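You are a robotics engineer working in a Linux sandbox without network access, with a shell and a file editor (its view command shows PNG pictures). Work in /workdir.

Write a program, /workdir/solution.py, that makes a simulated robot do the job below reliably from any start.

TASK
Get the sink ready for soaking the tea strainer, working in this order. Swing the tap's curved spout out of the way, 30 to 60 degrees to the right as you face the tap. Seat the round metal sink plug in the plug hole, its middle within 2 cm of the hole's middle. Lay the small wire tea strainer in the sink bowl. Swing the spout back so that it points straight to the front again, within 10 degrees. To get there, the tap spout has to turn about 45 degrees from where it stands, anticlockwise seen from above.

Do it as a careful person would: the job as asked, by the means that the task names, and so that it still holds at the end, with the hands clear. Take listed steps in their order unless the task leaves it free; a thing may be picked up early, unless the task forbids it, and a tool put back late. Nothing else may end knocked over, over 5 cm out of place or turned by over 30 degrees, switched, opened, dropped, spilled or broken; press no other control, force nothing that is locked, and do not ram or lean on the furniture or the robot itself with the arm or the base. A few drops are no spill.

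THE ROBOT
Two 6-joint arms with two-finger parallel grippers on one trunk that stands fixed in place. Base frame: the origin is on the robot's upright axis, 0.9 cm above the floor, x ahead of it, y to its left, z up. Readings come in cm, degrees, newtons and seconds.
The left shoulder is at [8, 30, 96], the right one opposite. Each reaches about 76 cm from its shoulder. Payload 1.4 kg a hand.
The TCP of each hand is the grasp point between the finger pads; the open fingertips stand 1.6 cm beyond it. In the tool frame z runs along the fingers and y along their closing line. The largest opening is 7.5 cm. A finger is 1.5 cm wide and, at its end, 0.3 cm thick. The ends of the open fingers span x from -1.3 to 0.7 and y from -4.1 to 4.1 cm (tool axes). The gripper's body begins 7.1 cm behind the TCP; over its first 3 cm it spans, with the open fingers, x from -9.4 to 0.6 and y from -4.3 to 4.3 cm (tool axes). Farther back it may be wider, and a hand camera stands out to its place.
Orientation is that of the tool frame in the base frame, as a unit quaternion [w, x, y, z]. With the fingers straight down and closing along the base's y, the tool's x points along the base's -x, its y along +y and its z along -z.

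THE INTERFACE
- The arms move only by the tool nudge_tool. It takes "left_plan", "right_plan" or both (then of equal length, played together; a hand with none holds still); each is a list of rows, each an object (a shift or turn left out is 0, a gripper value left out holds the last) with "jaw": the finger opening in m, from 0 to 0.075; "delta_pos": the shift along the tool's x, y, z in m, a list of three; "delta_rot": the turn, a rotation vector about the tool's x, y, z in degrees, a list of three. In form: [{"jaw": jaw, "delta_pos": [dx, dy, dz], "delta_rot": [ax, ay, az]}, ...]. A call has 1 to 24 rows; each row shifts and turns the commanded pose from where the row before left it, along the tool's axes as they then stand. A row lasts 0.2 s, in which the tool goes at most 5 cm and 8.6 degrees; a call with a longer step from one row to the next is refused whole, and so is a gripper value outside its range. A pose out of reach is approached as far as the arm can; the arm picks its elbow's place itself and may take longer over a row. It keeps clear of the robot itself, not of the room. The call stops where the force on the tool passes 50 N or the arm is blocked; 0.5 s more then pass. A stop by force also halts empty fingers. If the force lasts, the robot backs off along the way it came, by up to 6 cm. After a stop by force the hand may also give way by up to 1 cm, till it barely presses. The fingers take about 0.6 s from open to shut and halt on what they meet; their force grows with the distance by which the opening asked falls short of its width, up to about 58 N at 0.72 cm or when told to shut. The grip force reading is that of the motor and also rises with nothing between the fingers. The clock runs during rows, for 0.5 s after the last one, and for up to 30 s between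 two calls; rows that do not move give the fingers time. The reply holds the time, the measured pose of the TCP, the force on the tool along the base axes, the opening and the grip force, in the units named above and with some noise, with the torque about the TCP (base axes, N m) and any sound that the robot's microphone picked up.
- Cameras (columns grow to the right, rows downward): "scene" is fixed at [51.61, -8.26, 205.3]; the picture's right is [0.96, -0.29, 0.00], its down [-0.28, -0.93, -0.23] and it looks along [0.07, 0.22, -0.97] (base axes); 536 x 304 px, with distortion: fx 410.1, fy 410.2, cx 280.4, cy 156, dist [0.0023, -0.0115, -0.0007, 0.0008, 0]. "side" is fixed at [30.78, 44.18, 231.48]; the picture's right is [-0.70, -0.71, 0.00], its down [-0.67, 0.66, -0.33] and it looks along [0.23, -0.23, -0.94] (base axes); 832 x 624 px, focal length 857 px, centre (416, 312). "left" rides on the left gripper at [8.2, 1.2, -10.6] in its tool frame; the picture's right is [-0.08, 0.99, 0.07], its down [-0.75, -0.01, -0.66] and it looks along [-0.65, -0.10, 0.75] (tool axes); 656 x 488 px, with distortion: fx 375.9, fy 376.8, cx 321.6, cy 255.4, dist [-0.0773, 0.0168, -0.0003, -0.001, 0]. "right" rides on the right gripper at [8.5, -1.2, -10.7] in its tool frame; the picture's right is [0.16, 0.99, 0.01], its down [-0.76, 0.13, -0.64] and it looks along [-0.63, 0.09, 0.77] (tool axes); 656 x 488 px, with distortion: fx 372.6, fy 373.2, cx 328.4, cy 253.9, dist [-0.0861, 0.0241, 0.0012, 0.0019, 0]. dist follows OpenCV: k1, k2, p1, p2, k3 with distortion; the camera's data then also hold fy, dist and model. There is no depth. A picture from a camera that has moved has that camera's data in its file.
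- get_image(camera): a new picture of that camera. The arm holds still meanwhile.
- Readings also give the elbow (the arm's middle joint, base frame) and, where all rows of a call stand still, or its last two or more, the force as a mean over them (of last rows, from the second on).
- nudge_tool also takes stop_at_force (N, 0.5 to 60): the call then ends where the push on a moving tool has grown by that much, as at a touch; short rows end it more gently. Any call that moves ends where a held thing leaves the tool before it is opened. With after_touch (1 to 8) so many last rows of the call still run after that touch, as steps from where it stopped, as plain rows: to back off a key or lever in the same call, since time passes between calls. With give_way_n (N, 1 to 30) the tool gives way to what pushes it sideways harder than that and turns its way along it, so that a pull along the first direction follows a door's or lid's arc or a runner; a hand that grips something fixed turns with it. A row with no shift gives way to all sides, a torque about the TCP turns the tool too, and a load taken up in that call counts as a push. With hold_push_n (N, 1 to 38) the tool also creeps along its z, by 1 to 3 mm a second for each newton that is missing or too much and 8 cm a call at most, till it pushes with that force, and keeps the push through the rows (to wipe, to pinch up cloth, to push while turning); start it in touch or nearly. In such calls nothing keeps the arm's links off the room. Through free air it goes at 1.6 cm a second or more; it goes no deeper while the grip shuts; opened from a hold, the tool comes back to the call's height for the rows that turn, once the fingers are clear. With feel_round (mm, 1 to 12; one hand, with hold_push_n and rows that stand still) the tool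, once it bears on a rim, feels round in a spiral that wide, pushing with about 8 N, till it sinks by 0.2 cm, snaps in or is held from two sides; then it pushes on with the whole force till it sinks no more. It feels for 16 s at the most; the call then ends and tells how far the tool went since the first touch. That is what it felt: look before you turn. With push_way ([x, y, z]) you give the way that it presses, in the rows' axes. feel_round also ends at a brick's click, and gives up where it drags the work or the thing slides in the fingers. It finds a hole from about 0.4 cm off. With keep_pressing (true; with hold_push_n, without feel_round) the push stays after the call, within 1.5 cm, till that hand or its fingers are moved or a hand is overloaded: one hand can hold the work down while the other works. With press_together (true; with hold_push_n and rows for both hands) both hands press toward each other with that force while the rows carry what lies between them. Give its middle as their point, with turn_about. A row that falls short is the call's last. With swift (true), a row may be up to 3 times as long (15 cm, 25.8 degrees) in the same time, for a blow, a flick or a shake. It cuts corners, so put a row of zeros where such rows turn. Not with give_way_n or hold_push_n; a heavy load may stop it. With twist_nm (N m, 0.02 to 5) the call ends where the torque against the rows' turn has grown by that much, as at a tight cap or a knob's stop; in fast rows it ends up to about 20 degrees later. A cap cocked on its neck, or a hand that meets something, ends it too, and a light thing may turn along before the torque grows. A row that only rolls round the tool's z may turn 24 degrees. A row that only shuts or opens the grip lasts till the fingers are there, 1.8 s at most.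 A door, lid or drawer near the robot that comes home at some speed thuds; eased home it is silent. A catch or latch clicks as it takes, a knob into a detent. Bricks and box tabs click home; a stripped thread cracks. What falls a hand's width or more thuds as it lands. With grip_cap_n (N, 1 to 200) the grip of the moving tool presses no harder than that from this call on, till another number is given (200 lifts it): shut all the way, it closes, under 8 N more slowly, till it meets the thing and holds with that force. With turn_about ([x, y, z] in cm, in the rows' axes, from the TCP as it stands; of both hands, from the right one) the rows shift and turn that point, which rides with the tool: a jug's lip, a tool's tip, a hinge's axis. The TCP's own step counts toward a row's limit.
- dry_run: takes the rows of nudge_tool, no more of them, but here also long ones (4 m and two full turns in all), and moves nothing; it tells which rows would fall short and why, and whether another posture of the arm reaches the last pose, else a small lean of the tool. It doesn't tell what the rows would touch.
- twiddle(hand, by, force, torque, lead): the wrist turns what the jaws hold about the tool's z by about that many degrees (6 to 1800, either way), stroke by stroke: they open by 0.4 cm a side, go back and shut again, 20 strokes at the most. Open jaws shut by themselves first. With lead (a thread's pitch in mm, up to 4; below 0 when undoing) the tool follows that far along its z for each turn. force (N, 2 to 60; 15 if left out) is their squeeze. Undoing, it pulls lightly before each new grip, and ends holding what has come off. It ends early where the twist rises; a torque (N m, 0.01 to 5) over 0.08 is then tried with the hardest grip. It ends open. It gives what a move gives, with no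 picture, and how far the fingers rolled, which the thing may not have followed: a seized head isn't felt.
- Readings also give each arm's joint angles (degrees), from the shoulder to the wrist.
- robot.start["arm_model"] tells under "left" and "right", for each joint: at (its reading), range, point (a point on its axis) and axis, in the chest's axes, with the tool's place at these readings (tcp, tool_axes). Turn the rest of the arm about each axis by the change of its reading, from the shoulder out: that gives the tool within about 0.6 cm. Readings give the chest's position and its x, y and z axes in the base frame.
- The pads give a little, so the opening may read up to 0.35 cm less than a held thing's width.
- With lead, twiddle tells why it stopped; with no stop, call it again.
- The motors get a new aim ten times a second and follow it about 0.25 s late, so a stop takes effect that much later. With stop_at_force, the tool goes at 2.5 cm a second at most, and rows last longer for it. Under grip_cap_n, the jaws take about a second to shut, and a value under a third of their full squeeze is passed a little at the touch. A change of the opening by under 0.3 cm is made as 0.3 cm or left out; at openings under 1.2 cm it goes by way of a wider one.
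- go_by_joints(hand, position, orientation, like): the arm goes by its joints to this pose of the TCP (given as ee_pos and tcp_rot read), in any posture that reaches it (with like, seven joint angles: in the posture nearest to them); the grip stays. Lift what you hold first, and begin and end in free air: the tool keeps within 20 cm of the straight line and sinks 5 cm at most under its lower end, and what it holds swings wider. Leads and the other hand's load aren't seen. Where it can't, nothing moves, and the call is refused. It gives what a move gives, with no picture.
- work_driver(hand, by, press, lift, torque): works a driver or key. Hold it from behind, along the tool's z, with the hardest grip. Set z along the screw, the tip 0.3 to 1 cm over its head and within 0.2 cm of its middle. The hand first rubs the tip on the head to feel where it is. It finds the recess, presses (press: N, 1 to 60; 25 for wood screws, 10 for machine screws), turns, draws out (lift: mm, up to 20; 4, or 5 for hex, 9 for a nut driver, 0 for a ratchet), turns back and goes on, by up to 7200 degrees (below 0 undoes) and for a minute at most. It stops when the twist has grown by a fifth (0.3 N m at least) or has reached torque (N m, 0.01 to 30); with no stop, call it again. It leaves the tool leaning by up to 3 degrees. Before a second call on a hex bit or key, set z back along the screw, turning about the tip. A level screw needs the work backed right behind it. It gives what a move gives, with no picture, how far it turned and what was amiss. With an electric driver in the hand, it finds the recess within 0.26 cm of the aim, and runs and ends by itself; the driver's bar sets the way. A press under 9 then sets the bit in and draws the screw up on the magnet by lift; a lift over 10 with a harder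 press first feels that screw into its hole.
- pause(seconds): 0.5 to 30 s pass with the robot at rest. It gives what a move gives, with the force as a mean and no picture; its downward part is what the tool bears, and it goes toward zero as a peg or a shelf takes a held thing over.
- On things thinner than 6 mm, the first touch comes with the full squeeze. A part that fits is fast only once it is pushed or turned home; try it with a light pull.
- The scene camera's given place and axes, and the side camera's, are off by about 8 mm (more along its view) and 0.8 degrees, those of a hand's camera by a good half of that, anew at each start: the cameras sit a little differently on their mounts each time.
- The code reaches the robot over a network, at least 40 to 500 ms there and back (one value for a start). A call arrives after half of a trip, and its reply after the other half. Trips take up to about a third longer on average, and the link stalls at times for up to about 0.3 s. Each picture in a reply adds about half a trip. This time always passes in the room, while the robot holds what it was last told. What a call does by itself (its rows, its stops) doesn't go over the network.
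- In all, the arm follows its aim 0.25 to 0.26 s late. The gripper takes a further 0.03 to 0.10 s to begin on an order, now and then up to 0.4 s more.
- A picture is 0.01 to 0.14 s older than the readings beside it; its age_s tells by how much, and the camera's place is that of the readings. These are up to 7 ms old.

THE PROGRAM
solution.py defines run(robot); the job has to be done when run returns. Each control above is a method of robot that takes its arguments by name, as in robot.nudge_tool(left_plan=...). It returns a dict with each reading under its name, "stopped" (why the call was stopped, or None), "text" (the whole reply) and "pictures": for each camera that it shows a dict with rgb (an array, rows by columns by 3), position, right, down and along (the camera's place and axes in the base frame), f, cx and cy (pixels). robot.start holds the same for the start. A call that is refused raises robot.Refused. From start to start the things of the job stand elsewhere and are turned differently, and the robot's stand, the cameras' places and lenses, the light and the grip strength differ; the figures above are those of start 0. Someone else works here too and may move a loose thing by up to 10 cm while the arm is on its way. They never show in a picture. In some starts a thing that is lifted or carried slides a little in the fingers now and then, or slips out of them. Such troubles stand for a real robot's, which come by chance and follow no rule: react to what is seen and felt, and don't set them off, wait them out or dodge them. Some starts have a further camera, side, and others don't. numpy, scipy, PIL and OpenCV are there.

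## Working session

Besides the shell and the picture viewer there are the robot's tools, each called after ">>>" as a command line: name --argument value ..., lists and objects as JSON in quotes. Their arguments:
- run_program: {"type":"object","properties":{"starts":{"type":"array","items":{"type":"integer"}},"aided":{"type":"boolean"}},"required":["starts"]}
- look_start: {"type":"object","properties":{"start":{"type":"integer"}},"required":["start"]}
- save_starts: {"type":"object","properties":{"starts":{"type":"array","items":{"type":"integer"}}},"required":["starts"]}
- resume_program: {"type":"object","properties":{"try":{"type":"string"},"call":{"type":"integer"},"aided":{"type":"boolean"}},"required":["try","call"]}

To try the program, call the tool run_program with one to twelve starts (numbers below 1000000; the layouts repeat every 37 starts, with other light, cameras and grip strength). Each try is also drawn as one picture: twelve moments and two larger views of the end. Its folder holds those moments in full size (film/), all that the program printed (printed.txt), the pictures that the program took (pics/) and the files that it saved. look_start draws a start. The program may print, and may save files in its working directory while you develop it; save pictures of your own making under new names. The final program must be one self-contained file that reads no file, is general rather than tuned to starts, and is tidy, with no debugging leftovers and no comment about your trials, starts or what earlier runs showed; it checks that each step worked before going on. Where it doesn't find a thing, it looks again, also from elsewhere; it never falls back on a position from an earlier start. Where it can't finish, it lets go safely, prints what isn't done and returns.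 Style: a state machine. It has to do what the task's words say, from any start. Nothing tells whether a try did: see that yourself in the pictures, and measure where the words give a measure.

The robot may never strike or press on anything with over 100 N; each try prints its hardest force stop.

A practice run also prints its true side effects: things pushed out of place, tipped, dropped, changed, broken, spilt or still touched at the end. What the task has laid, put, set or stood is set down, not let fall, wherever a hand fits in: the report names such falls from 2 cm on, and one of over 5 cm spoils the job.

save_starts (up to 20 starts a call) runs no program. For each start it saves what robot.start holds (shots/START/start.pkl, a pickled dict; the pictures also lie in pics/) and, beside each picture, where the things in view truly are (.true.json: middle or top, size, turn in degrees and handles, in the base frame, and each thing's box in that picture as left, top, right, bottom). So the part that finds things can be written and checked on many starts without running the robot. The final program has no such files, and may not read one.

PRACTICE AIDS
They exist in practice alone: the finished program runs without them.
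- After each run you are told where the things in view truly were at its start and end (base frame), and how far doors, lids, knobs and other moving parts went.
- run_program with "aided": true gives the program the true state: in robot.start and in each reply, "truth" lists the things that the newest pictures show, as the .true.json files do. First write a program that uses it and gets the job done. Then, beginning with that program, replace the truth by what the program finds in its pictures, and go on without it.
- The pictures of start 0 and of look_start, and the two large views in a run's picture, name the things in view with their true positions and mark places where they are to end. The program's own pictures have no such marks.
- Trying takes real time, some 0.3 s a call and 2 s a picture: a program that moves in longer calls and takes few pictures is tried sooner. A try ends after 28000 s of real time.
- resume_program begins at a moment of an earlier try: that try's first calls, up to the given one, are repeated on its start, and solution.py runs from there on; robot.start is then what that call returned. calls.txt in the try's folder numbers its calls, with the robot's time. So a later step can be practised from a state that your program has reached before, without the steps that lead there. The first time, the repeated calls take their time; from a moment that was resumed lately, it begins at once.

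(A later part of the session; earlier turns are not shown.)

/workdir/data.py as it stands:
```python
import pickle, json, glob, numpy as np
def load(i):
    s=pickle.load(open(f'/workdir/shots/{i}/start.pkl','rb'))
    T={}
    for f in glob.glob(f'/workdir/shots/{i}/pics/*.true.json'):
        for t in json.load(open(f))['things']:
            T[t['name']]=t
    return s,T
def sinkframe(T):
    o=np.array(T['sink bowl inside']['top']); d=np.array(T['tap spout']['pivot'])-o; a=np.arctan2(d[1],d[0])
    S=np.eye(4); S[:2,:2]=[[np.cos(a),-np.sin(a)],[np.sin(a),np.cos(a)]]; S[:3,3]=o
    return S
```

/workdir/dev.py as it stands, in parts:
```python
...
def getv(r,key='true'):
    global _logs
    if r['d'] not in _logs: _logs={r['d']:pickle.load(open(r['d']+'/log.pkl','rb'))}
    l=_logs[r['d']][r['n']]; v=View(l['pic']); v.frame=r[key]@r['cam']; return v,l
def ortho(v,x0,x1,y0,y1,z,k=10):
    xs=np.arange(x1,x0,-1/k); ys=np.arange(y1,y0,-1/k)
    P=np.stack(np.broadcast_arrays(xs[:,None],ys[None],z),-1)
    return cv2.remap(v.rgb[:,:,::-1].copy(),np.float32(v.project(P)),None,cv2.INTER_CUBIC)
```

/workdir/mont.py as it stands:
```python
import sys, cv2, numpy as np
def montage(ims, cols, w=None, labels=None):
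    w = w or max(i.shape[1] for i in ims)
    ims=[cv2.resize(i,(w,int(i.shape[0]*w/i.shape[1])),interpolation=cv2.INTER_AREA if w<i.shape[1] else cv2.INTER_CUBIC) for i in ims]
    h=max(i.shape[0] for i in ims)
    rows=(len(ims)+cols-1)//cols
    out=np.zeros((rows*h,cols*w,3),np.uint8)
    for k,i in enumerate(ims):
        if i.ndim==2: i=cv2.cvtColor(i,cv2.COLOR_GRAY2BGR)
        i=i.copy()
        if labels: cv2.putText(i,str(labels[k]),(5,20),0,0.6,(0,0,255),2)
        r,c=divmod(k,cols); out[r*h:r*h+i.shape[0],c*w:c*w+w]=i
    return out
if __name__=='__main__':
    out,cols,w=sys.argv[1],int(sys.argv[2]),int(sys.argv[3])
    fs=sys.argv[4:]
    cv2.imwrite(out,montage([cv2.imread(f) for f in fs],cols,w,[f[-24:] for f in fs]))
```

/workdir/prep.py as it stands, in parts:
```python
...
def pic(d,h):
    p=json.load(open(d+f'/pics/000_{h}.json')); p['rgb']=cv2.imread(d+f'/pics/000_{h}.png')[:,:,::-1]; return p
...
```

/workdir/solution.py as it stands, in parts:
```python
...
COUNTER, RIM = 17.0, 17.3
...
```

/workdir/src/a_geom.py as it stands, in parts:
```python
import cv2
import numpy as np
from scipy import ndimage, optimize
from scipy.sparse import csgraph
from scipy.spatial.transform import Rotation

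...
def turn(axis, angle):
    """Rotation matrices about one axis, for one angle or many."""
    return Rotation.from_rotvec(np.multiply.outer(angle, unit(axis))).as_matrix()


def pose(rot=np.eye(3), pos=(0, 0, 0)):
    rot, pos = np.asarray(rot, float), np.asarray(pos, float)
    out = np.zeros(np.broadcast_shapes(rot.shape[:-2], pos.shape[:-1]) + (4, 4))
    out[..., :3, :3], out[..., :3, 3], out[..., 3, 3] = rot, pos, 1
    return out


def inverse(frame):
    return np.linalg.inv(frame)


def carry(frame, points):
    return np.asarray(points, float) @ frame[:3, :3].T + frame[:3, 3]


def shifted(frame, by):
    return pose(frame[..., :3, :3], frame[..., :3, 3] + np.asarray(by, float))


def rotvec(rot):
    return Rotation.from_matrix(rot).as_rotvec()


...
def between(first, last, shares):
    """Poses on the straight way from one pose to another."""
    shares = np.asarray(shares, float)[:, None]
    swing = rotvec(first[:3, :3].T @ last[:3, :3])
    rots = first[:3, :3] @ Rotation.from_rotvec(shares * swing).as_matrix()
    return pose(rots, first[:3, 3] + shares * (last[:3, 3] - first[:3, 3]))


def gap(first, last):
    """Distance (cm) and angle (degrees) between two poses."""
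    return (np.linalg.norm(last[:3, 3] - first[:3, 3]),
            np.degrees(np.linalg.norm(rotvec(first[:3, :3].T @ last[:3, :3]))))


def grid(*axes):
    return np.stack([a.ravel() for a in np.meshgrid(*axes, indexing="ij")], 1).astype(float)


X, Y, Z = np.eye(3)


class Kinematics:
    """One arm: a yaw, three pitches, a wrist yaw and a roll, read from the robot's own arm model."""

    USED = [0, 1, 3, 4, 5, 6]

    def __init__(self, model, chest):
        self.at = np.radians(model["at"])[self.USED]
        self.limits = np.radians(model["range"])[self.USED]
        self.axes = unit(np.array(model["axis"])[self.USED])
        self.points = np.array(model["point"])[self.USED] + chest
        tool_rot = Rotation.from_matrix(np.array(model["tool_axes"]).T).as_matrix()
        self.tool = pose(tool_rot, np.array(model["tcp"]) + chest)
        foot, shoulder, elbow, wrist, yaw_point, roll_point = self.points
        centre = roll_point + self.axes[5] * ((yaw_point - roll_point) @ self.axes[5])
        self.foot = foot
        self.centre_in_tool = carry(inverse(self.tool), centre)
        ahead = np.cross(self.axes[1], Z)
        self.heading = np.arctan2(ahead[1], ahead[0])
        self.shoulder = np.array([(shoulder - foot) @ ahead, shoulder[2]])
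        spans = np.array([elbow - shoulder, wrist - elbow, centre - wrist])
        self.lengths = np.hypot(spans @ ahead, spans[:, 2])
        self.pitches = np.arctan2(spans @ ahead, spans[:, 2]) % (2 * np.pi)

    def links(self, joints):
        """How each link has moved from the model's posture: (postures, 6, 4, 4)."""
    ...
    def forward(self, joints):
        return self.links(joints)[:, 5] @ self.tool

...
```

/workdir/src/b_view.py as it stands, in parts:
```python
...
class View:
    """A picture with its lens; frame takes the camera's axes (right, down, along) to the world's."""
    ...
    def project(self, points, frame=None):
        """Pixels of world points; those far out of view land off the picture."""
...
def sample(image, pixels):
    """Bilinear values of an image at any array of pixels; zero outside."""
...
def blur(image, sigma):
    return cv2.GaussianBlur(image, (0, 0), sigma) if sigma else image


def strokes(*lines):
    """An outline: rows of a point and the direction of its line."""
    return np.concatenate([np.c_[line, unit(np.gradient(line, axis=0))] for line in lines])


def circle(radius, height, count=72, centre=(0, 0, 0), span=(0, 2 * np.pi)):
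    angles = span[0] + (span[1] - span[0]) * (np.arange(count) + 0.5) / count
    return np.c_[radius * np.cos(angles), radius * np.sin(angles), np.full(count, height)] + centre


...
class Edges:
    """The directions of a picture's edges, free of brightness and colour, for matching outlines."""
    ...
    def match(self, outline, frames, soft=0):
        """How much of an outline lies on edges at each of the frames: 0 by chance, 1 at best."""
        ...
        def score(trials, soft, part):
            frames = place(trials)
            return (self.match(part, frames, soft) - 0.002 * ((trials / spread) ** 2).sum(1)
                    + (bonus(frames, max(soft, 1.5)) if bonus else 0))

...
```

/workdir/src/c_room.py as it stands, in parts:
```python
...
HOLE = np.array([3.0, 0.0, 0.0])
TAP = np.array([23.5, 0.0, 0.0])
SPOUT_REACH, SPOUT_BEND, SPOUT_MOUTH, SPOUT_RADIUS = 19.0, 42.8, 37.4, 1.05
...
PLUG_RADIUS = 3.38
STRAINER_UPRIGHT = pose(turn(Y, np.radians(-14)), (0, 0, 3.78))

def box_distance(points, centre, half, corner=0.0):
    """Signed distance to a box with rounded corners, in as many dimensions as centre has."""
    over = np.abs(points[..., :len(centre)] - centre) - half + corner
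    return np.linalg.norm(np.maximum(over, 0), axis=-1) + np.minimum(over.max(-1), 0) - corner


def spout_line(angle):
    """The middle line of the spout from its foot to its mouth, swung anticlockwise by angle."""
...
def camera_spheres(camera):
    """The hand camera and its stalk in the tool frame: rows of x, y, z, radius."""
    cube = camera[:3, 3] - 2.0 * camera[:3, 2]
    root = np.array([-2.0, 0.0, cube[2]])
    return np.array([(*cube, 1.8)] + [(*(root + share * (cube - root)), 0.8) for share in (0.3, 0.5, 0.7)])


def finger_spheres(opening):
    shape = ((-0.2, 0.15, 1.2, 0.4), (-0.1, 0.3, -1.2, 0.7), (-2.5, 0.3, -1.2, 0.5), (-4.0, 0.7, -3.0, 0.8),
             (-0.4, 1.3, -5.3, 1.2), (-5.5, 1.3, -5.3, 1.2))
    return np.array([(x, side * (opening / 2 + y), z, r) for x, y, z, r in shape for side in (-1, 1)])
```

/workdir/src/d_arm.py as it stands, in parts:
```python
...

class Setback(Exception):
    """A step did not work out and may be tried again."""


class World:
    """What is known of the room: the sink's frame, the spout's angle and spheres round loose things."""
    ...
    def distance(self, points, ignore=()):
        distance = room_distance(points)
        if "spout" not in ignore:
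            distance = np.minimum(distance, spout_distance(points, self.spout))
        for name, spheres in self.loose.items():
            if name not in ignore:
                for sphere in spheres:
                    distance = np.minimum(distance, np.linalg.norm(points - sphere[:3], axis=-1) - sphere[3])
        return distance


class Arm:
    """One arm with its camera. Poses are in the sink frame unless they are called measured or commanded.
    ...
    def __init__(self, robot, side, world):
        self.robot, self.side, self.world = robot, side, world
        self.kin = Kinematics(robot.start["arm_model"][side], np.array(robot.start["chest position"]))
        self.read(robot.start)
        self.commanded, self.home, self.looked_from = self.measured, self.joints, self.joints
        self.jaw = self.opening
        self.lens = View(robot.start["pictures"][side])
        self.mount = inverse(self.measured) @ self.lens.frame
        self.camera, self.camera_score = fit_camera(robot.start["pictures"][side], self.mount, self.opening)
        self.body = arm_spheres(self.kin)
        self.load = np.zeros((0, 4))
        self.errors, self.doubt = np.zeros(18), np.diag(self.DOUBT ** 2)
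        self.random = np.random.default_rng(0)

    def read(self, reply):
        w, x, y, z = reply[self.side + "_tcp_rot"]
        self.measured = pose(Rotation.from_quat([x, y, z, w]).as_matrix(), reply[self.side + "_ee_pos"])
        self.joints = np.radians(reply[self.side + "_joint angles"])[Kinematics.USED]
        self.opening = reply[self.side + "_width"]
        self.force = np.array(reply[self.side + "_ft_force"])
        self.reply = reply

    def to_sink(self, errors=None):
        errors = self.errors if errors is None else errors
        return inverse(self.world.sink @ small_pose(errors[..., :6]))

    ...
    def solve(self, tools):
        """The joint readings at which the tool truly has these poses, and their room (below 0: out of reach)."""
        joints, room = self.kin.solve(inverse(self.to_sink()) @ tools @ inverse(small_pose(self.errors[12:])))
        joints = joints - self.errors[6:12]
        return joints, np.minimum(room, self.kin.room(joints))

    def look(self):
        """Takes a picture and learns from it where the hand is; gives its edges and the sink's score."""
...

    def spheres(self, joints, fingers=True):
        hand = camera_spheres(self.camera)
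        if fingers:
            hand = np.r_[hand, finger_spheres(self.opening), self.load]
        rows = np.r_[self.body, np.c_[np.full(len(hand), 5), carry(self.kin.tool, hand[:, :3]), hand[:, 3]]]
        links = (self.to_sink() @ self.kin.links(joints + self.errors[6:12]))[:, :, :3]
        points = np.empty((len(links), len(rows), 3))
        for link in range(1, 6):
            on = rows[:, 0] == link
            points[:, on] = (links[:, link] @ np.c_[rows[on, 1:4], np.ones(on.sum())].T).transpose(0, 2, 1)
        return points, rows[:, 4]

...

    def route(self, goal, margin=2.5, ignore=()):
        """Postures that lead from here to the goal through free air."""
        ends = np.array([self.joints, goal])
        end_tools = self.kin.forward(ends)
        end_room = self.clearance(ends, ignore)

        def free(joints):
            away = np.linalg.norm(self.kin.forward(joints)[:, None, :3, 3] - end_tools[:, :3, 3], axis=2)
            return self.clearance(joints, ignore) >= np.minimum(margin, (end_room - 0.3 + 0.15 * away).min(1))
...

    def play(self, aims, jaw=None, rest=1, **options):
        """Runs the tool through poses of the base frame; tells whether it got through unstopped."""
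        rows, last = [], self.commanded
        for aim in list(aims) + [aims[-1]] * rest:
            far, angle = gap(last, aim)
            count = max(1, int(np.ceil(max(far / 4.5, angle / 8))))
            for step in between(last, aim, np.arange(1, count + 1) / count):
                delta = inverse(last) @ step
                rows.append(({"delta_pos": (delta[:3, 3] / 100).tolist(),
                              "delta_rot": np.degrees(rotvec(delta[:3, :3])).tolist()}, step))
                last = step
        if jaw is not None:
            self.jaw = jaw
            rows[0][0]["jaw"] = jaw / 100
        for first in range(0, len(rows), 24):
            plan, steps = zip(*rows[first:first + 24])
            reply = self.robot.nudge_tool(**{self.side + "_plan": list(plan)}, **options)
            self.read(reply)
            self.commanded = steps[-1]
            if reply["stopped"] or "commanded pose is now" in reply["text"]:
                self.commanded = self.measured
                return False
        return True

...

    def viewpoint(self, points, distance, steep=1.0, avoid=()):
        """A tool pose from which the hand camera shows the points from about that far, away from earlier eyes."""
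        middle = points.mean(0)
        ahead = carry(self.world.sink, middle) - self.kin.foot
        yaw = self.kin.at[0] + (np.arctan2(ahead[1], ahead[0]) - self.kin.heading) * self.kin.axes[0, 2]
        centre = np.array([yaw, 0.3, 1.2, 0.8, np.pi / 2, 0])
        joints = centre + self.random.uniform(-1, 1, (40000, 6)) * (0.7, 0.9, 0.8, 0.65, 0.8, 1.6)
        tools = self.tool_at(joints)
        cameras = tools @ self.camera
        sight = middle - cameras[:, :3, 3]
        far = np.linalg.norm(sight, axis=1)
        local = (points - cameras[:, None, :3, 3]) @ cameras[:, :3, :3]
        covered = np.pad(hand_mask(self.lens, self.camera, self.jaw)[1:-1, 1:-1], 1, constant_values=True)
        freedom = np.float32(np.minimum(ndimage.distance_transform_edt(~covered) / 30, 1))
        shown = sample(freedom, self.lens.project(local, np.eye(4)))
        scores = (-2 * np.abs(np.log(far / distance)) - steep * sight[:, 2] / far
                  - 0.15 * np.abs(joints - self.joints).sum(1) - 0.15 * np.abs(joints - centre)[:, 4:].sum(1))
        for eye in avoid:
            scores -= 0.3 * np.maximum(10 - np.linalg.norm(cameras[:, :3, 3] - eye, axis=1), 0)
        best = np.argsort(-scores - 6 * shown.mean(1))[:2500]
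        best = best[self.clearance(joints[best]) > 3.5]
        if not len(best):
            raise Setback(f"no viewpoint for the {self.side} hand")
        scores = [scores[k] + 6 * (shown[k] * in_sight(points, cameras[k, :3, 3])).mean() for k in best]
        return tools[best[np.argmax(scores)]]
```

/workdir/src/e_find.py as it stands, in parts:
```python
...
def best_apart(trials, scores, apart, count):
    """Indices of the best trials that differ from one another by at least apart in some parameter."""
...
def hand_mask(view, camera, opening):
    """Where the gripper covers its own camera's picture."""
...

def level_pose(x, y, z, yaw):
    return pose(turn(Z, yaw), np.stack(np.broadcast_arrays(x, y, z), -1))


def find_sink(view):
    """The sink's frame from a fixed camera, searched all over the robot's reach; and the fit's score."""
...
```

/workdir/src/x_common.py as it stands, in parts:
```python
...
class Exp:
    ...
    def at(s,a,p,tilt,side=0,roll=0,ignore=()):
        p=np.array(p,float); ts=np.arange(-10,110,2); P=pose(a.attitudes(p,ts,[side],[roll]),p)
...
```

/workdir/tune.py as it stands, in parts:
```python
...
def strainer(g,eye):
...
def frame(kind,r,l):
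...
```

```bash
cd /workdir && python - <<'E'
s=open('src/a_geom.py').read()
s=s.replace("from scipy import ndimage, optimize","from scipy import ndimage").replace("import cv2\n","from collections import Counter\nfrom enum import Enum, auto\n\nimport cv2\n",1)
s=s.replace("""spans[:, 2]) % (2 * np.pi)
""","""spans[:, 2]) % (2 * np.pi)
        self.limits[2, 0] = self.at[2] - (self.pitches[1] - self.pitches[0]) + 0.03
""")
s=s.replace('''X, Y, Z = np.eye(3)
''','''X, Y, Z = np.eye(3)


def level_pose(x, y, z, yaw):
    return pose(turn(Z, yaw), np.stack(np.broadcast_arrays(x, y, z), -1))


def attitude(yaw, pitch, lean=0.0):
    """Tool rotations: the fingers pitched out from straight down toward yaw, their closing line leaned off level."""
    return turn(Z, yaw) @ turn(Y, -pitch) @ np.diag([-1.0, 1, -1]) @ turn(X, lean)


def bearing(direction):
    return np.arctan2(direction[..., 1], direction[..., 0])


def backed(tools, back, up):
    """Tool poses drawn back along the fingers and raised."""
    return shifted(tools, up * Z - back * tools[..., :3, 2])
''')
open('src/a_geom.py','w').write(s)

s=open('src/e_find.py').read()
s=s.replace('''def level_pose(x, y, z, yaw):
    return pose(turn(Z, yaw), np.stack(np.broadcast_arrays(x, y, z), -1))


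''','')
open('src/e_find.py','w').write(s)

s=open('src/c_room.py').read()
a=s.index('def finger_spheres')
s=s[:a]+'''def finger_spheres(opening, tips=True):
    shape = [(-4.0, 0.7, -3.0, 0.8), (-0.4, 1.3, -5.3, 1.2), (-5.5, 1.3, -5.3, 1.2)]
    if tips:
        shape += [(-0.2, 0.15, 1.2, 0.4), (-0.1, 0.3, -1.2, 0.7), (-2.5, 0.3, -1.2, 0.5)]
    return np.array([(x, side * (opening / 2 + y), z, r) for x, y, z, r in shape for side in (-1, 1)])


def placed_spheres(frame, spheres):
    return np.c_[carry(frame, spheres[:, :3]), spheres[:, 3]]
'''
s=s.replace("STRAINER_UPRIGHT =","""PLUG_SPHERES = np.r_[np.c_[circle(2.8, 0.6, 8), np.full(8, 0.6)], [(0, 0, 1.7, 1.1)]]
STRAINER_SPHERES = np.r_[np.c_[circle(2.3, -1.0, 6), np.full(6, 1.4)], [(0, 0, -1.9, 1.9), (4.2, 0, -0.2, 0.6)],
                         [(x, 0, 0.3, 0.7) for x in (-6, -8.5, -11, -13.4)]]
STRAINER_UPRIGHT =""")
open('src/c_room.py','w').write(s)

s=open('src/d_arm.py').read()
a=s.index('    def spheres('); b=s.index('    def route(')
s=s[:a]+'''    def spheres(self, joints, tips=True):
        """Spheres round the arm in each posture; without tips, the parts that are meant to touch are left out."""
        hand = np.r_[camera_spheres(self.camera), finger_spheres(self.jaw if tips else 4.5, tips)]
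        hand = placed_spheres(self.kin.tool, np.r_[hand, self.load] if tips else hand)
        rows = np.r_[self.body, np.c_[np.full(len(hand), 5), hand]]
        links = (self.to_sink() @ self.kin.links(joints + self.errors[6:12]))[:, :, :3]
        points = np.empty((len(links), len(rows), 3))
        for link in range(1, 6):
            on = rows[:, 0] == link
            points[:, on] = (links[:, link] @ np.c_[rows[on, 1:4], np.ones(on.sum())].T).transpose(0, 2, 1)
        return points, rows[:, 4]

    def clearance(self, joints, ignore=(), tips=True):
        points, radii = self.spheres(joints, tips)
        return (self.world.distance(points, (self.side, *ignore)) - radii).min(1)

    def strain(self, tools, ignore=()):
        """What poses cost for lying near the room or the joints' limits; infinite where they can't be had."""
        joints, room = self.solve(tools)
        cost, fine = np.full(len(room), np.inf), room > 0.04
        if fine.any():
            clearance = self.clearance(joints[fine], ignore, tips=False)
            cost[fine] = np.where(clearance > 0.2, np.maximum(2.7 - clearance, 0) ** 2, np.inf)
        return cost + 100 * np.maximum(0.2 - room, 0) ** 2 + 12 * np.maximum(0.75 - joints[:, 2], 0) ** 2

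'''+s[b:]
a=s.index('    def play('); b=s.index('    def viewpoint(')
s=s[:a]+'''    def play(self, aims, rest=1, **options):
        """Runs the tool through commanded poses, with the fingers at jaw."""
        rows, last = [], self.commanded
        for aim in list(aims) + [aims[-1]] * rest:
            far, angle = gap(last, aim)
            count = max(1, int(np.ceil(max(far / 4.5, angle / 8))))
            for step in between(last, aim, np.arange(1, count + 1) / count):
                delta = inverse(last) @ step
                rows.append(({"delta_pos": (delta[:3, 3] / 100).tolist(), "jaw": self.jaw / 100,
                              "delta_rot": np.degrees(rotvec(delta[:3, :3])).tolist()}, step))
                last = step
        for first in range(0, len(rows), 24):
            plan, steps = zip(*rows[first:first + 24])
            reply = self.robot.nudge_tool(**{self.side + "_plan": list(plan)}, **options)
            self.read(reply)
            self.commanded = steps[-1]
            if reply["stopped"] or "commanded pose is now" in reply["text"]:
                self.commanded = self.measured
                raise Setback(f"the {self.side} arm was stopped: {reply['stopped']}")

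    def set_jaw(self, opening, **options):
        self.jaw = opening
        self.play([self.commanded], rest=3, **options)

    def glide(self, *goals, pace=1.5):
        """Moves straight through poses, aiming off by as much as the soft joints now trail their command."""
        way = [self.tool]
        for goal in goals:
            far, angle = gap(way[-1], goal)
            count = max(1, int(np.ceil(max(far / pace, angle / (3 * pace)))))
            way += list(between(way[-1], goal, np.arange(1, count + 1) / count))
        joints, room = self.solve(np.array(way[1:]))
        if room[-1] < 0:
            raise Setback(f"the {self.side} arm does not reach")
        lag = np.clip(self.kin.solve(self.commanded)[0] - self.joints, -0.045, 0.045)
        self.play(self.kin.forward(np.clip(joints[room >= 0] + lag, *self.kin.limits.T)))

    def settle(self, goal, within=0.25, pace=1.0):
        for _ in range(4):
            self.glide(goal, pace=pace)
            if gap(self.tool, goal)[0] < within:
                break

    def travel(self, goal, pace=3.5, margin=2.5, ignore=()):
        joints, room = self.solve(goal)
        if room[0] < 0:
            raise Setback(f"the {self.side} arm does not reach")
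        way = self.kin.forward(self.route(joints[0], margin, ignore))
        aims, last = [], self.commanded
        for step, following in zip(way[:-1], way[1:]):
            far, angle = gap(last, following)
            if far > pace or angle > 2.2 * pace:
                aims.append(step)
                last = step
        self.play(aims + [way[-1]])

'''+s[b:]
s=s.replace("self.jaw = self.opening\n","self.jaw = WIDE\n").replace("class Setback(","WIDE = 7.5\n\n\nclass Setback(")
s=s.replace("""                for sphere in spheres:
                    distance = np.minimum(distance, np.linalg.norm(points - sphere[:3], axis=-1) - sphere[3])
""","""                distance = np.minimum(distance, spheres_distance(points, spheres))
""").replace("            if name not in ignore:\n","            if name not in ignore and len(spheres):\n")
s=s.replace("""+ (np.arctan2(ahead[1], ahead[0]) - self.kin.heading)""","+ (bearing(ahead) - self.kin.heading)")
s+='''
    def inspect(self, points, distance, steep=1.0, avoid=()):
        self.travel(self.viewpoint(points, distance, steep, avoid))
        return self.look()
'''
open('src/d_arm.py','w').write(s)
s=open('src/c_room.py').read()
s+='''

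def spheres_distance(points, spheres):
    distance, nearest = KDTree(spheres[:, :3]).query(points)
    return distance - spheres[nearest, 3]
'''
open('src/c_room.py','w').write(s)
s=open('src/a_geom.py').read().replace("from scipy.spatial.transform","from scipy.spatial import KDTree\nfrom scipy.spatial.transform")
open('src/a_geom.py','w').write(s)
E
cat > src/g_plan.py <<'E'


# ---------------------------------------------------------------- choosing grips and places

def about_tap(angle):
    return pose(turn(Z, angle), TAP) @ pose(pos=-TAP)


def plan_swing(arm, first, last):
    """The cost and the tool pose of the best grip on the spout's mouth for swinging it between two angles."""
    mouth = TAP - SPOUT_REACH * X + (SPOUT_BEND + SPOUT_MOUTH) / 2 * Z
    yaw, pitch = np.radians(grid(np.arange(-100, 61, 5), np.arange(45, 126, 5))).T
    grips = backed(pose(attitude(yaw, pitch), mouth), -0.7, 0)
    costs = 1.5 * yaw ** 2 + (pitch - np.pi / 2) ** 2
    for angle in np.linspace(first, last, 3):
        costs = costs + arm.strain(about_tap(angle) @ grips, ["spout"])
    for angle in (first, last):
        costs = costs + arm.strain(backed(about_tap(angle) @ grips, 7, 0), ["spout"])
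    return costs.min(), about_tap(first) @ grips[costs.argmin()]


@dataclass
class Grips:
    """Ways to take a thing: the tool's poses, the thing's frame in the shut hand, and what each way costs."""

    tools: np.ndarray
    held: np.ndarray
    costs: np.ndarray


def plug_grips(plug):
    yaw, pitch, lean = np.radians(grid(np.arange(-180, 180, 8), np.arange(-12, 61, 4), (-20, -10, 0, 10, 20))).T
    held = inverse(pose(attitude(0 * yaw, pitch, lean), 2.6 * Z))
    return Grips(level_pose(*plug, yaw) @ inverse(held), held, 2 * (pitch - 0.2) ** 2 + 25 * lean ** 2)


def plug_places(plug):
    """Frames in which the plug may be set down, with their costs: on the hole, or else on the way there."""
    share, yaw, tilt = grid((1, 0.7, 0.4), np.radians(np.arange(-180, 180, 6)), np.radians((-8, -4, 0, 4, 8))).T
    spots = plug + np.outer(share, HOLE - plug) + np.outer(np.abs(tilt), 2 * Z)
    return level_pose(*spots.T, yaw) @ pose(turn(Y, tilt)), 30 * (1 - share) + 120 * tilt ** 2


def strainer_grips(strainer):
    """Grips across the handle. In a skew one the closing fingers turn the strainer square to themselves."""
    along, way, skew, pitch, lean = grid((-6, -8), (0, 180), np.arange(-45, 46, 7.5), np.arange(-10, 56, 5), (-10, 0, 10)).T
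    way, skew, pitch, lean = np.radians([way, skew, pitch, lean])
    points = carry(strainer, np.outer(along, X))
    points[:, 2] = np.maximum(points[:, 2], carry(strainer, -13.9 * X)[2] + 1.7 + 2 * np.abs(lean))
    square = bearing(strainer[:3, 0]) + way
    costs = 2 * (pitch - 0.2) ** 2 + 8 * skew ** 2 + 50 * lean ** 2 + 0.1 * way - 0.1 * along
    return Grips(pose(attitude(square + skew, pitch, lean), points),
                 inverse(pose(attitude(square, pitch, lean), points)) @ strainer, costs)


def strainer_places(lying):
    """Frames in which the strainer may be laid on the bowl's floor, clear of the walls and the plug, and their costs."""
    x, y, yaw = grid(np.arange(-12, 13, 2), np.arange(-16, 17, 2), np.radians(np.arange(-180, 180, 10))).T
    frames = level_pose(x, y, 0, yaw) @ lying
    points = STRAINER_SPHERES[:, :3] @ frames[:, :3, :3].transpose(0, 2, 1) + frames[:, None, :3, 3]
    free = np.minimum(-box_distance(points, (0, 0), (17, 21.5), 4), np.linalg.norm((points - HOLE)[..., :2], axis=2) - 4)
    free = (free - STRAINER_SPHERES[:, 3]).min(1)
    frames, costs = frames[free > 0.8], 0.5 * np.maximum(3.5 - free[free > 0.8], 0) ** 2
    tilts = np.radians([-10, -5, 0, 8, 16])
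    feet = np.where(tilts[:, None] < 0, (-13.9, 0, -0.3), (-0.9, 0, -3.7))
    tilted = frames[:, None] @ pose(turn(Y, tilts), feet) @ pose(pos=-feet)
    return tilted.reshape(-1, 4, 4), (costs[:, None] + (3, 0.8, 0, 0.8, 3)).ravel()


def plan_place(arm, name, held, places):
    """The cost and the tool pose of the best place for a thing that is held so."""
    tools = places[0] @ inverse(held)
    costs = places[1] + arm.strain(tools, [name])
    best = np.argsort(costs)[:100]
    costs = costs[best] + 0.5 * arm.strain(shifted(tools[best], 3 * Z), [name])
    return costs.min(), tools[best[costs.argmin()]]


def plan_grip(arm, name, grips, places):
    """The cost and the index of the best grip from which the thing can also be put down."""
    costs = grips.costs + arm.strain(grips.tools, [name]) + 0.5 * arm.strain(backed(grips.tools, 2.5, 2.5), [name])
    kinds = grips.held[:, :3].reshape(-1, 12)
    best = (np.inf, None)
    for k in best_apart(kinds, -costs, np.tile((0.12, 0.12, 0.12, 1.5), 3), 25):
        if costs[k] < best[0]:
            cost = costs[k] + plan_place(arm, name, grips.held[k], places)[0]
            best = (cost, k) if cost < best[0] else best
    return best
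E
sed -i 's/^from enum import/from dataclasses import dataclass\nfrom enum import/' src/a_geom.py
cat > t12.py <<'E'
from dev import *
from multiprocessing import Pool
fit_camera=lambda p,c,o:(c,1)
import dev; dev.fit_camera=fit_camera
class F: pass
def desc(t):
    R=t[:3,:3]; return 'p%.0f l%.0f'%(np.degrees(np.arctan2(-R[2,0],-R[2,2])),np.degrees(np.arcsin(R[2,1])))
def one(i):
    s,T=load(i); w=World(); w.sink=S=sinkframe(T); f=F(); f.start=s; txt='%2d'%i; t0=time.time()
    A=[Arm(f,h,w) for h in('left','right')]
    txt+=' swing '+' '.join('%4.1f'%plan_swing(a,0,np.radians(45))[0] for a in A); w.spout=np.radians(45)
    p=carry(inverse(S),T['plug']['centre'])*[1,1,0]; g=plug_grips(p); txt+=' | plug'
    for a in A:
        c,k=plan_grip(a,'plug',g,plug_places(p)); txt+=' %4.1f'%c+(' '+desc(g.tools[k]) if k is not None else '')
    t=T['tea strainer']; G=inverse(S)@pose(turn(Z,np.radians(t['yaw'])),t['centre']); G[2,3]=17; G=G@pose(pos=(4.4,0,0))@STRAINER_UPRIGHT
    w.loose['plug']=placed_spheres(pose(pos=HOLE),PLUG_SPHERES); g=strainer_grips(G); pl=strainer_places(STRAINER_UPRIGHT); txt+=' | str'
    for a in A:
        c,k=plan_grip(a,'strainer',g,pl); txt+=' %4.1f (%.1f)'%(c,(g.costs+a.strain(g.tools)).min())+(' '+desc(g.tools[k])+' sk%.0f'%gap(g.tools[k]@g.held[k],G)[1] if k is not None else '')
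    print(txt,'%.0fs'%(time.time()-t0),flush=True)
Pool(2).map(one,range(37))
E
export OMP_NUM_THREADS=1 OPENBLAS_NUM_THREADS=1; time python t12.py | sort -n
```

```text
 0 swing  0.5  inf | plug  2.1 p44 l7  inf | str  inf (inf) 13.9 (1.1) p45 l7 sk0 0s
 1 swing  0.8  inf | plug  2.3 p-12 l10  inf | str  inf (inf)  3.2 (2.4) p45 l0 sk22 0s
 2 swing  0.9  inf | plug  3.7 p48 l7  inf | str  inf (inf)  inf (3.1) 0s
 3 swing  inf  0.0 | plug  inf  inf | str  inf (inf)  0.7 (0.6) p25 l0 sk0 0s
 4 swing  0.9  inf | plug  2.2 p48 l0  inf | str  inf (inf)  inf (inf) 0s
 5 swing  0.0  inf | plug  0.0 p20 l0  inf | str  1.0 (0.9) p25 l0 sk0  inf (inf) 0s
 6 swing  1.5  inf | plug  0.6 p44 l0  inf | str  inf (inf)  5.9 (2.6) p40 l8 sk7 0s
 7 swing  0.2  inf | plug  0.2 p28 l0  inf | str  inf (inf)  inf (inf) 0s
 8 swing  1.3  inf | plug  0.5 p40 l0  inf | str  4.9 (4.3) p45 l-7 sk7  4.8 (0.6) p45 l0 sk0 1s
 9 swing  0.5  inf | plug  6.4 p52 l6  inf | str  8.1 (7.0) p50 l6 sk0  inf (2.2) 0s
10 swing  0.7  inf | plug  1.8 p48 l0  inf | str  inf (inf)  2.2 (1.3) p45 l0 sk0 0s
11 swing  0.7  inf | plug  0.2 p28 l0  inf | str  inf (inf)  4.2 (2.8) p45 l0 sk23 0s
12 swing  0.4  inf | plug  0.5 p40 l0  inf | str  inf (inf)  inf (5.0) 0s
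13 swing  1.0  inf | plug  0.3 p32 l0  inf | str  inf (inf)  5.8 (2.1) p45 l0 sk15 0s
14 swing  2.2  inf | plug  0.6 p40 l0  inf | str  inf (inf)  4.9 (1.1) p45 l0 sk0 0s
15 swing  1.1  inf | plug  1.7 p40 l8  inf | str  inf (inf)  9.9 (0.9) p45 l0 sk0 0s
16 swing  0.8  inf | plug  0.6 p44 l0  inf | str  inf (inf) 15.7 (1.4) p40 l8 sk0 0s
17 swing  0.5  inf | plug  3.1 p48 l7  inf | str  inf (inf)  3.2 (0.9) p45 l0 sk0 0s
18 swing  1.4  inf | plug  0.6 p44 l0  inf | str  inf (inf)  7.0 (0.8) p45 l0 sk0 0s
19 swing  0.0  inf | plug  0.0 p20 l0  inf | str  7.6 (6.3) p50 l6 sk15  inf (inf) 0s
20 swing  0.0  inf | plug  0.3 p32 l0  inf | str  2.1 (1.7) p45 l0 sk0  inf (inf) 0s
21 swing  1.0  inf | plug  0.5 p40 l0  inf | str  inf (inf)  2.0 (1.0) p40 l0 sk0 0s
22 swing  0.5  inf | plug  0.2 p28 l0  inf | str  inf (inf)  8.8 (2.0) p45 l7 sk0 0s
23 swing  0.0  inf | plug  0.1 p24 l0  inf | str  4.5 (4.1) p45 l7 sk0  inf (inf) 0s
24 swing  inf  0.0 | plug  inf  1.1 p36 l0 | str  inf (inf)  1.3 (1.3) p35 l0 sk0 0s
25 swing  0.3  inf | plug  0.2 p28 l0  inf | str  inf (inf)  inf (3.8) 0s
26 swing  0.6  inf | plug  1.5 p44 l0  inf | str  3.7 (2.8) p50 l0 sk15  2.3 (0.9) p45 l0 sk0 0s
27 swing  0.6  inf | plug  0.7 p44 l0  inf | str  inf (inf)  inf (4.2) 0s
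28 swing  1.1  inf | plug  5.5 p52 l6  inf | str  inf (inf)  6.4 (1.5) p45 l0 sk0 0s
29 swing  1.0  inf | plug  0.5 p40 l0  inf | str  inf (inf)  2.7 (2.4) p45 l0 sk15 0s
30 swing  1.6  inf | plug  0.5 p40 l0  inf | str  inf (inf) 12.5 (4.5) p45 l0 sk45 0s
31 swing  1.4  inf | plug  0.4 p36 l0  inf | str  inf (inf)  2.2 (0.6) p45 l0 sk0 0s
32 swing  1.0  inf | plug  0.3 p32 l0  inf | str  inf (inf)  3.0 (1.0) p40 l0 sk0 0s
33 swing  0.4  inf | plug  0.5 p28 l0  inf | str  5.2 (4.2) p45 l-7 sk7  inf (1.3) 0s
34 swing  inf  inf | plug  2.6 p44 l0  inf | str  inf (inf)  1.4 (0.9) p40 l0 sk0 0s
35 swing  0.0  inf | plug  4.6 p42 l15  inf | str  9.8 (8.7) p50 l6 sk7  inf (inf) 0s
36 swing  0.7  inf | plug  0.5 p40 l0  inf | str  inf (inf) 10.3 (3.0) p45 l0 sk30 0s
real	0m6.516s
user	0m11.673s
sys	0m0.515s
```

```bash
cd /workdir && cat > t13.py <<'E'
from dev import *
for i in (2,3,4,7,9,12,19,25,27,30,33,34,35):
    s,T=load(i); S=sinkframe(T); t=T['tea strainer']; G=inverse(S)@pose(turn(Z,np.radians(t['yaw'])),t['centre']); G[2,3]=17; G=G@pose(pos=(4.4,0,0))@STRAINER_UPRIGHT
    p=carry(inverse(S),T['plug']['centre']); txt='%2d cup %s yaw %4.0f plug %s'%(i,G[:2,3].round(),np.degrees(bearing(G[:3,0])),p[:2].round())
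    for y in (30,-30):
        f=carry(inverse(S),(6,y,0)); d=lambda q:np.linalg.norm((q-f)[:2])
        txt+=' | foot %s cup %.0f end %.0f plug %.0f hole %.0f m45 %.0f'%(f[:2].round(),d(G[:3,3]),d(carry(G,-13*X)),d(p),d(HOLE),d(spout_line(.785)[-1]))
    print(txt)
E
python t13.py
```

```text
 2 cup [  5. -40.] yaw  -29 plug [7. 0.] | foot [-62.  -2.] cup 77 end 64 plug 68 hole 65 m45 73 | foot [-57. -62.] cup 65 end 58 plug 89 hole 86 m45 82
 3 cup [  3. -47.] yaw  -49 plug [ 2. 18.] | foot [-95.   4.] cup 110 end 99 plug 97 hole 98 m45 106 | foot [-49. -35.] cup 54 end 44 plug 74 hole 63 m45 63
 4 cup [ -1. -29.] yaw  102 plug [9. 7.] | foot [-59.   7.] cup 68 end 78 plug 68 hole 63 m45 72 | foot [-64. -53.] cup 67 end 67 plug 94 hole 85 m45 84
 7 cup [ -6. -37.] yaw   90 plug [ 4. -4.] | foot [-53.   6.] cup 64 end 73 plug 58 hole 57 m45 66 | foot [-92. -40.] cup 86 end 86 plug 103 hole 103 m45 106
 9 cup [  1. -42.] yaw  -49 plug [11.  8.] | foot [-58.   2.] cup 74 end 62 plug 70 hole 61 m45 70 | foot [-55. -58.] cup 58 end 54 plug 93 hole 82 m45 79
12 cup [ -4. -31.] yaw  100 plug [-7. 11.] | foot [-57.   3.] cup 64 end 73 plug 50 hole 60 m45 69 | foot [-60. -57.] cup 62 end 60 plug 85 hole 85 m45 82
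19 cup [  0. -45.] yaw  -92 plug [-4.  4.] | foot [-52.  -0.] cup 69 end 62 plug 48 hole 55 m45 63 | foot [-90. -47.] cup 90 end 92 plug 100 hole 104 m45 105
25 cup [  7. -47.] yaw  -48 plug [ 2. 15.] | foot [-55.   5.] cup 81 end 68 plug 58 hole 58 m45 68 | foot [-58. -55.] cup 65 end 59 plug 92 hole 82 m45 80
27 cup [ -9. -34.] yaw  102 plug [8. 7.] | foot [-57.   9.] cup 65 end 75 plug 65 hole 61 m45 71 | foot [-64. -50.] cup 58 end 58 plug 92 hole 84 m45 83
30 cup [ -2. -45.] yaw  -99 plug [0. 5.] | foot [-58.  14.] cup 81 end 74 plug 59 hole 62 m45 73 | foot [-61. -46.] cup 59 end 63 plug 80 hole 79 m45 78
33 cup [  3. -34.] yaw   -6 plug [-3. 13.] | foot [-57.   3.] cup 71 end 60 plug 55 hole 60 m45 69 | foot [-59. -57.] cup 66 end 55 plug 89 hole 84 m45 81
34 cup [-15. -32.] yaw  159 plug [ 0. 15.] | foot [-62.  17.] cup 68 end 79 plug 62 hole 67 m45 78 | foot [-55. -43.] cup 41 end 52 plug 80 hole 72 m45 71
35 cup [ -0. -33.] yaw  152 plug [-13.  16.] | foot [-56.  -8.] cup 61 end 73 plug 49 hole 59 m45 66 | foot [-55. -68.] cup 65 end 72 plug 94 hole 90 m45 85
```

```bash
cd /workdir
cat >> src/f_things.py <<'E'


CLUTTER_CELLS = grid(np.arange(-30, 30, 1.5), np.arange(-72, -28, 1.5), [COUNTER])


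def foreign_colour(edges):
    """For a low and a high point over each cell of the counter: 1 if it shows unlike the stone, 0 if like, nan unseen."""
    view = edges.view
    pixels = view.project(CLUTTER_CELLS + np.array([0, 2.0, 8.0])[:, None, None] * Z)
    seen = sample(edges.open, pixels) > 0.99
    if seen[0].sum() < 200:
        return np.full(seen[1:].shape, np.nan)
    scale = view.focal[0] / np.median(np.linalg.norm(CLUTTER_CELLS[seen[0]] - view.frame[:3, 3], axis=1))
    logs = sample(np.log(blur(np.float32(view.rgb), 0.5 * scale) + 10), pixels)
    colours = logs @ np.array([(1, -1, 0), (0.5, 0.5, -1), (1 / 3, 1 / 3, 1 / 3)]).T
    off = (colours - np.median(colours[0, seen[0]], 0)) / (0.15, 0.25, 0.6)
    off[..., 0] = np.minimum(off[..., 0], 0.4 * off[..., 0])
    return np.where(seen, np.linalg.norm(off, axis=2) > 1, np.nan)[1:]


def find_clutter(sightings):
    """Spheres round the other things on the counter: the cells that every view shows unlike the stone."""
    low, high = (np.nansum(sightings, 0) >= 2) & ~(np.array(sightings) == 0).any(0)
    centres = [CLUTTER_CELLS[low] + 1.8 * Z] + [CLUTTER_CELLS[low & high] + up * Z for up in range(5, 21, 3)]
    return np.pad(np.concatenate(centres), ((0, 0), (0, 1)), constant_values=1.8)
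E
cat > t14.py <<'E'
from dev import *
from prep import pic
R=pickle.load(open('tmp/prep.pkl','rb')); ims=[]
for d in sorted({r['d'] for r in R}):
    v=View(pic(d,'scene')); v.frame=inverse(find_sink(v)[0])@v.frame; S=[foreign_colour(Edges(v))]
    v2=View(pic(d,'side')); v2.frame=inverse(find_sink(v2)[0])@v2.frame
    for r in R:
        if r['d']==d and r['tag'] in('counter','str'):
            w,l=getv(r); S.append(foreign_colour(Edges(w,hand_mask(w,r['cam'],r['w']))))
    im=ortho(v2,-32,32,-75,-25,18,6); im=(255*(im/255.)**.7).astype(np.uint8)
    for x,y,z,_ in find_clutter(S): cv2.circle(im,(int((-25-y)*6),int((32-x)*6)),2,(0,0,255) if z>20 else (255,0,0),-1)
    ims.append(im)
cv2.imwrite('tmp/m.png',montage(ims,6))
E
python t14.py
```

```text
(no output)
```

View /workdir/tmp/m.png

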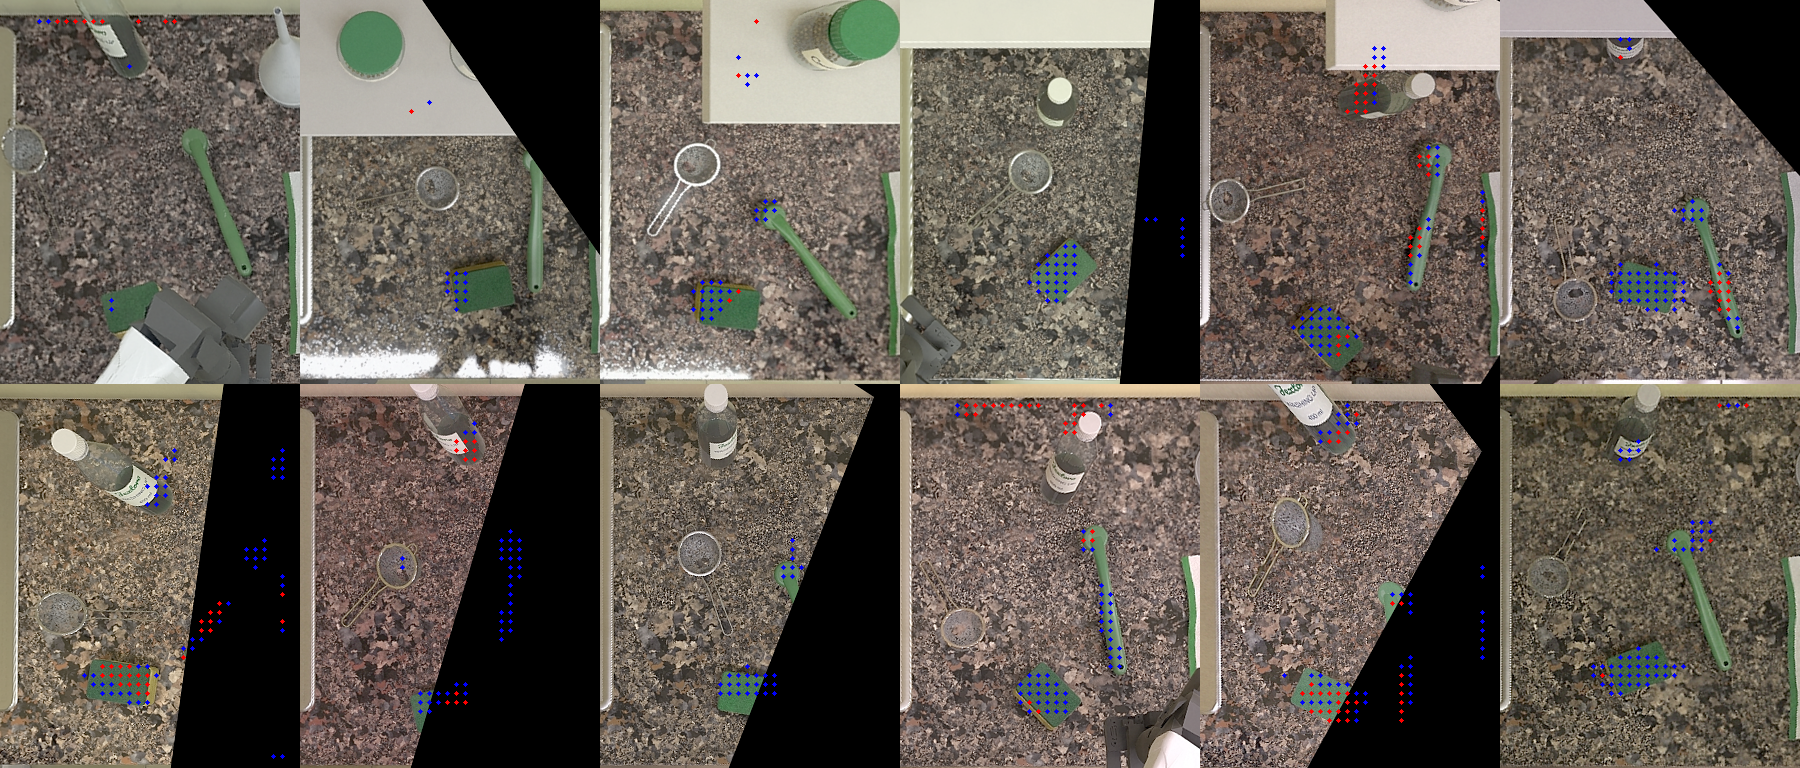

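```bash
cd /workdir && python - <<'E'
s=open('src/f_things.py').read()
a=s.index('CLUTTER_CELLS =')
s=s[:a]+'''COUNTER_CELLS = grid(np.arange(-30, 12, 1.5), np.arange(-72, -28, 1.5), [COUNTER + 2.4])


def green_cells(edges):
    """For each cell of the counter: 1 where it shows green like the sponge and the brush, -1 where not, 0 unseen."""
    pixels = edges.view.project(COUNTER_CELLS)
    seen = sample(edges.open, pixels) > 0.99
    if seen.sum() < 200:
        return np.zeros(len(seen))
    green = sample(np.log(blur(np.float32(edges.view.rgb), 1.5) + 10), pixels) @ (-1, 1, 0)
    return seen * np.where(green - np.median(green[seen]) > 0.25, 1, -1)


def find_bottle(edges):
    """Where the washing-up liquid stands on the counter, and its score."""
    eye = edges.view.frame[:3, 3]
    heights = np.arange(0.5, 18, 0.4)
    side = np.c_[0 * heights, np.interp(heights, (12, 14, 17, 18), (3.1, 2.6, 1.5, 1.4)), heights]
    outline = strokes(side, side * (1, -1, 1), *[circle(3.1, up, 12, span=(-1.1, 1.1)) for up in (0.1, 4.3, 10.2)])
    spots = grid(np.arange(-5, 28, 0.4), np.arange(-66, -30, 0.4), [COUNTER])
    scores = edges.match(outline[::2], level_pose(*spots.T, bearing(eye - spots)), 1.5)
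    return spots[scores.argmax()], scores.max()
'''
open('src/f_things.py','w').write(s)
E
cat > t14.py <<'E'
from dev import *
R=pickle.load(open('tmp/prep.pkl','rb')); ims=[]
for d in sorted({r['d'] for r in R}):
    txt=d[-3:]
    for r in R:
        if r['d']==d and r['tag'] in('counter','str','spout'):
            v,l=getv(r); e=Edges(v,hand_mask(v,r['cam'],r['w'])); b=carry(inverse(r['S']),l['T']['washing-up liquid bottle']['centre'])*[1,1,0]+17*Z
            p,s=find_bottle(e); vis=sample(e.open,v.project(b+np.outer(np.arange(18),Z))).mean()
            txt+=' | %s v%.1f %.2f e%.1f'%(r['tag'],vis,s,np.linalg.norm(p-b))
            if vis>.9 and r['tag']!='spout':
                F=level_pose(*b,bearing(v.frame[:3,3]-b)); hs=np.arange(21,-1,-.08); ys=np.arange(-4.5,4.5,.08)
                P=np.stack(np.broadcast_arrays(np.sqrt(np.maximum(3.1**2-ys**2,0))[None],ys[None],hs[:,None]),-1)
                im=cv2.remap(v.rgb[:,:,::-1].copy(),np.float32(v.project(carry(F,P))),None,1)
                for h in range(0,21,2): im[int((21-h)/.08),:8+8*(h%10==0)]=(0,0,255)
                ims.append(im)
    print(txt)
cv2.imwrite('tmp/m.png',montage(ims[:10],10))
E
python t14.py
```

```text
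Traceback (most recent call last):
  File "/workdir/t14.py", line 7, in <module>
    v,l=getv(r); e=Edges(v,hand_mask(v,r['cam'],r['w'])); b=carry(inverse(r['S']),l['T']['washing-up liquid bottle']['centre'])*[1,1,0]+17*Z
                                                                                  ~~~~~~^^^^^^^^^^^^^^^^^^^^^^^^^^^^
KeyError: 'washing-up liquid bottle'
```

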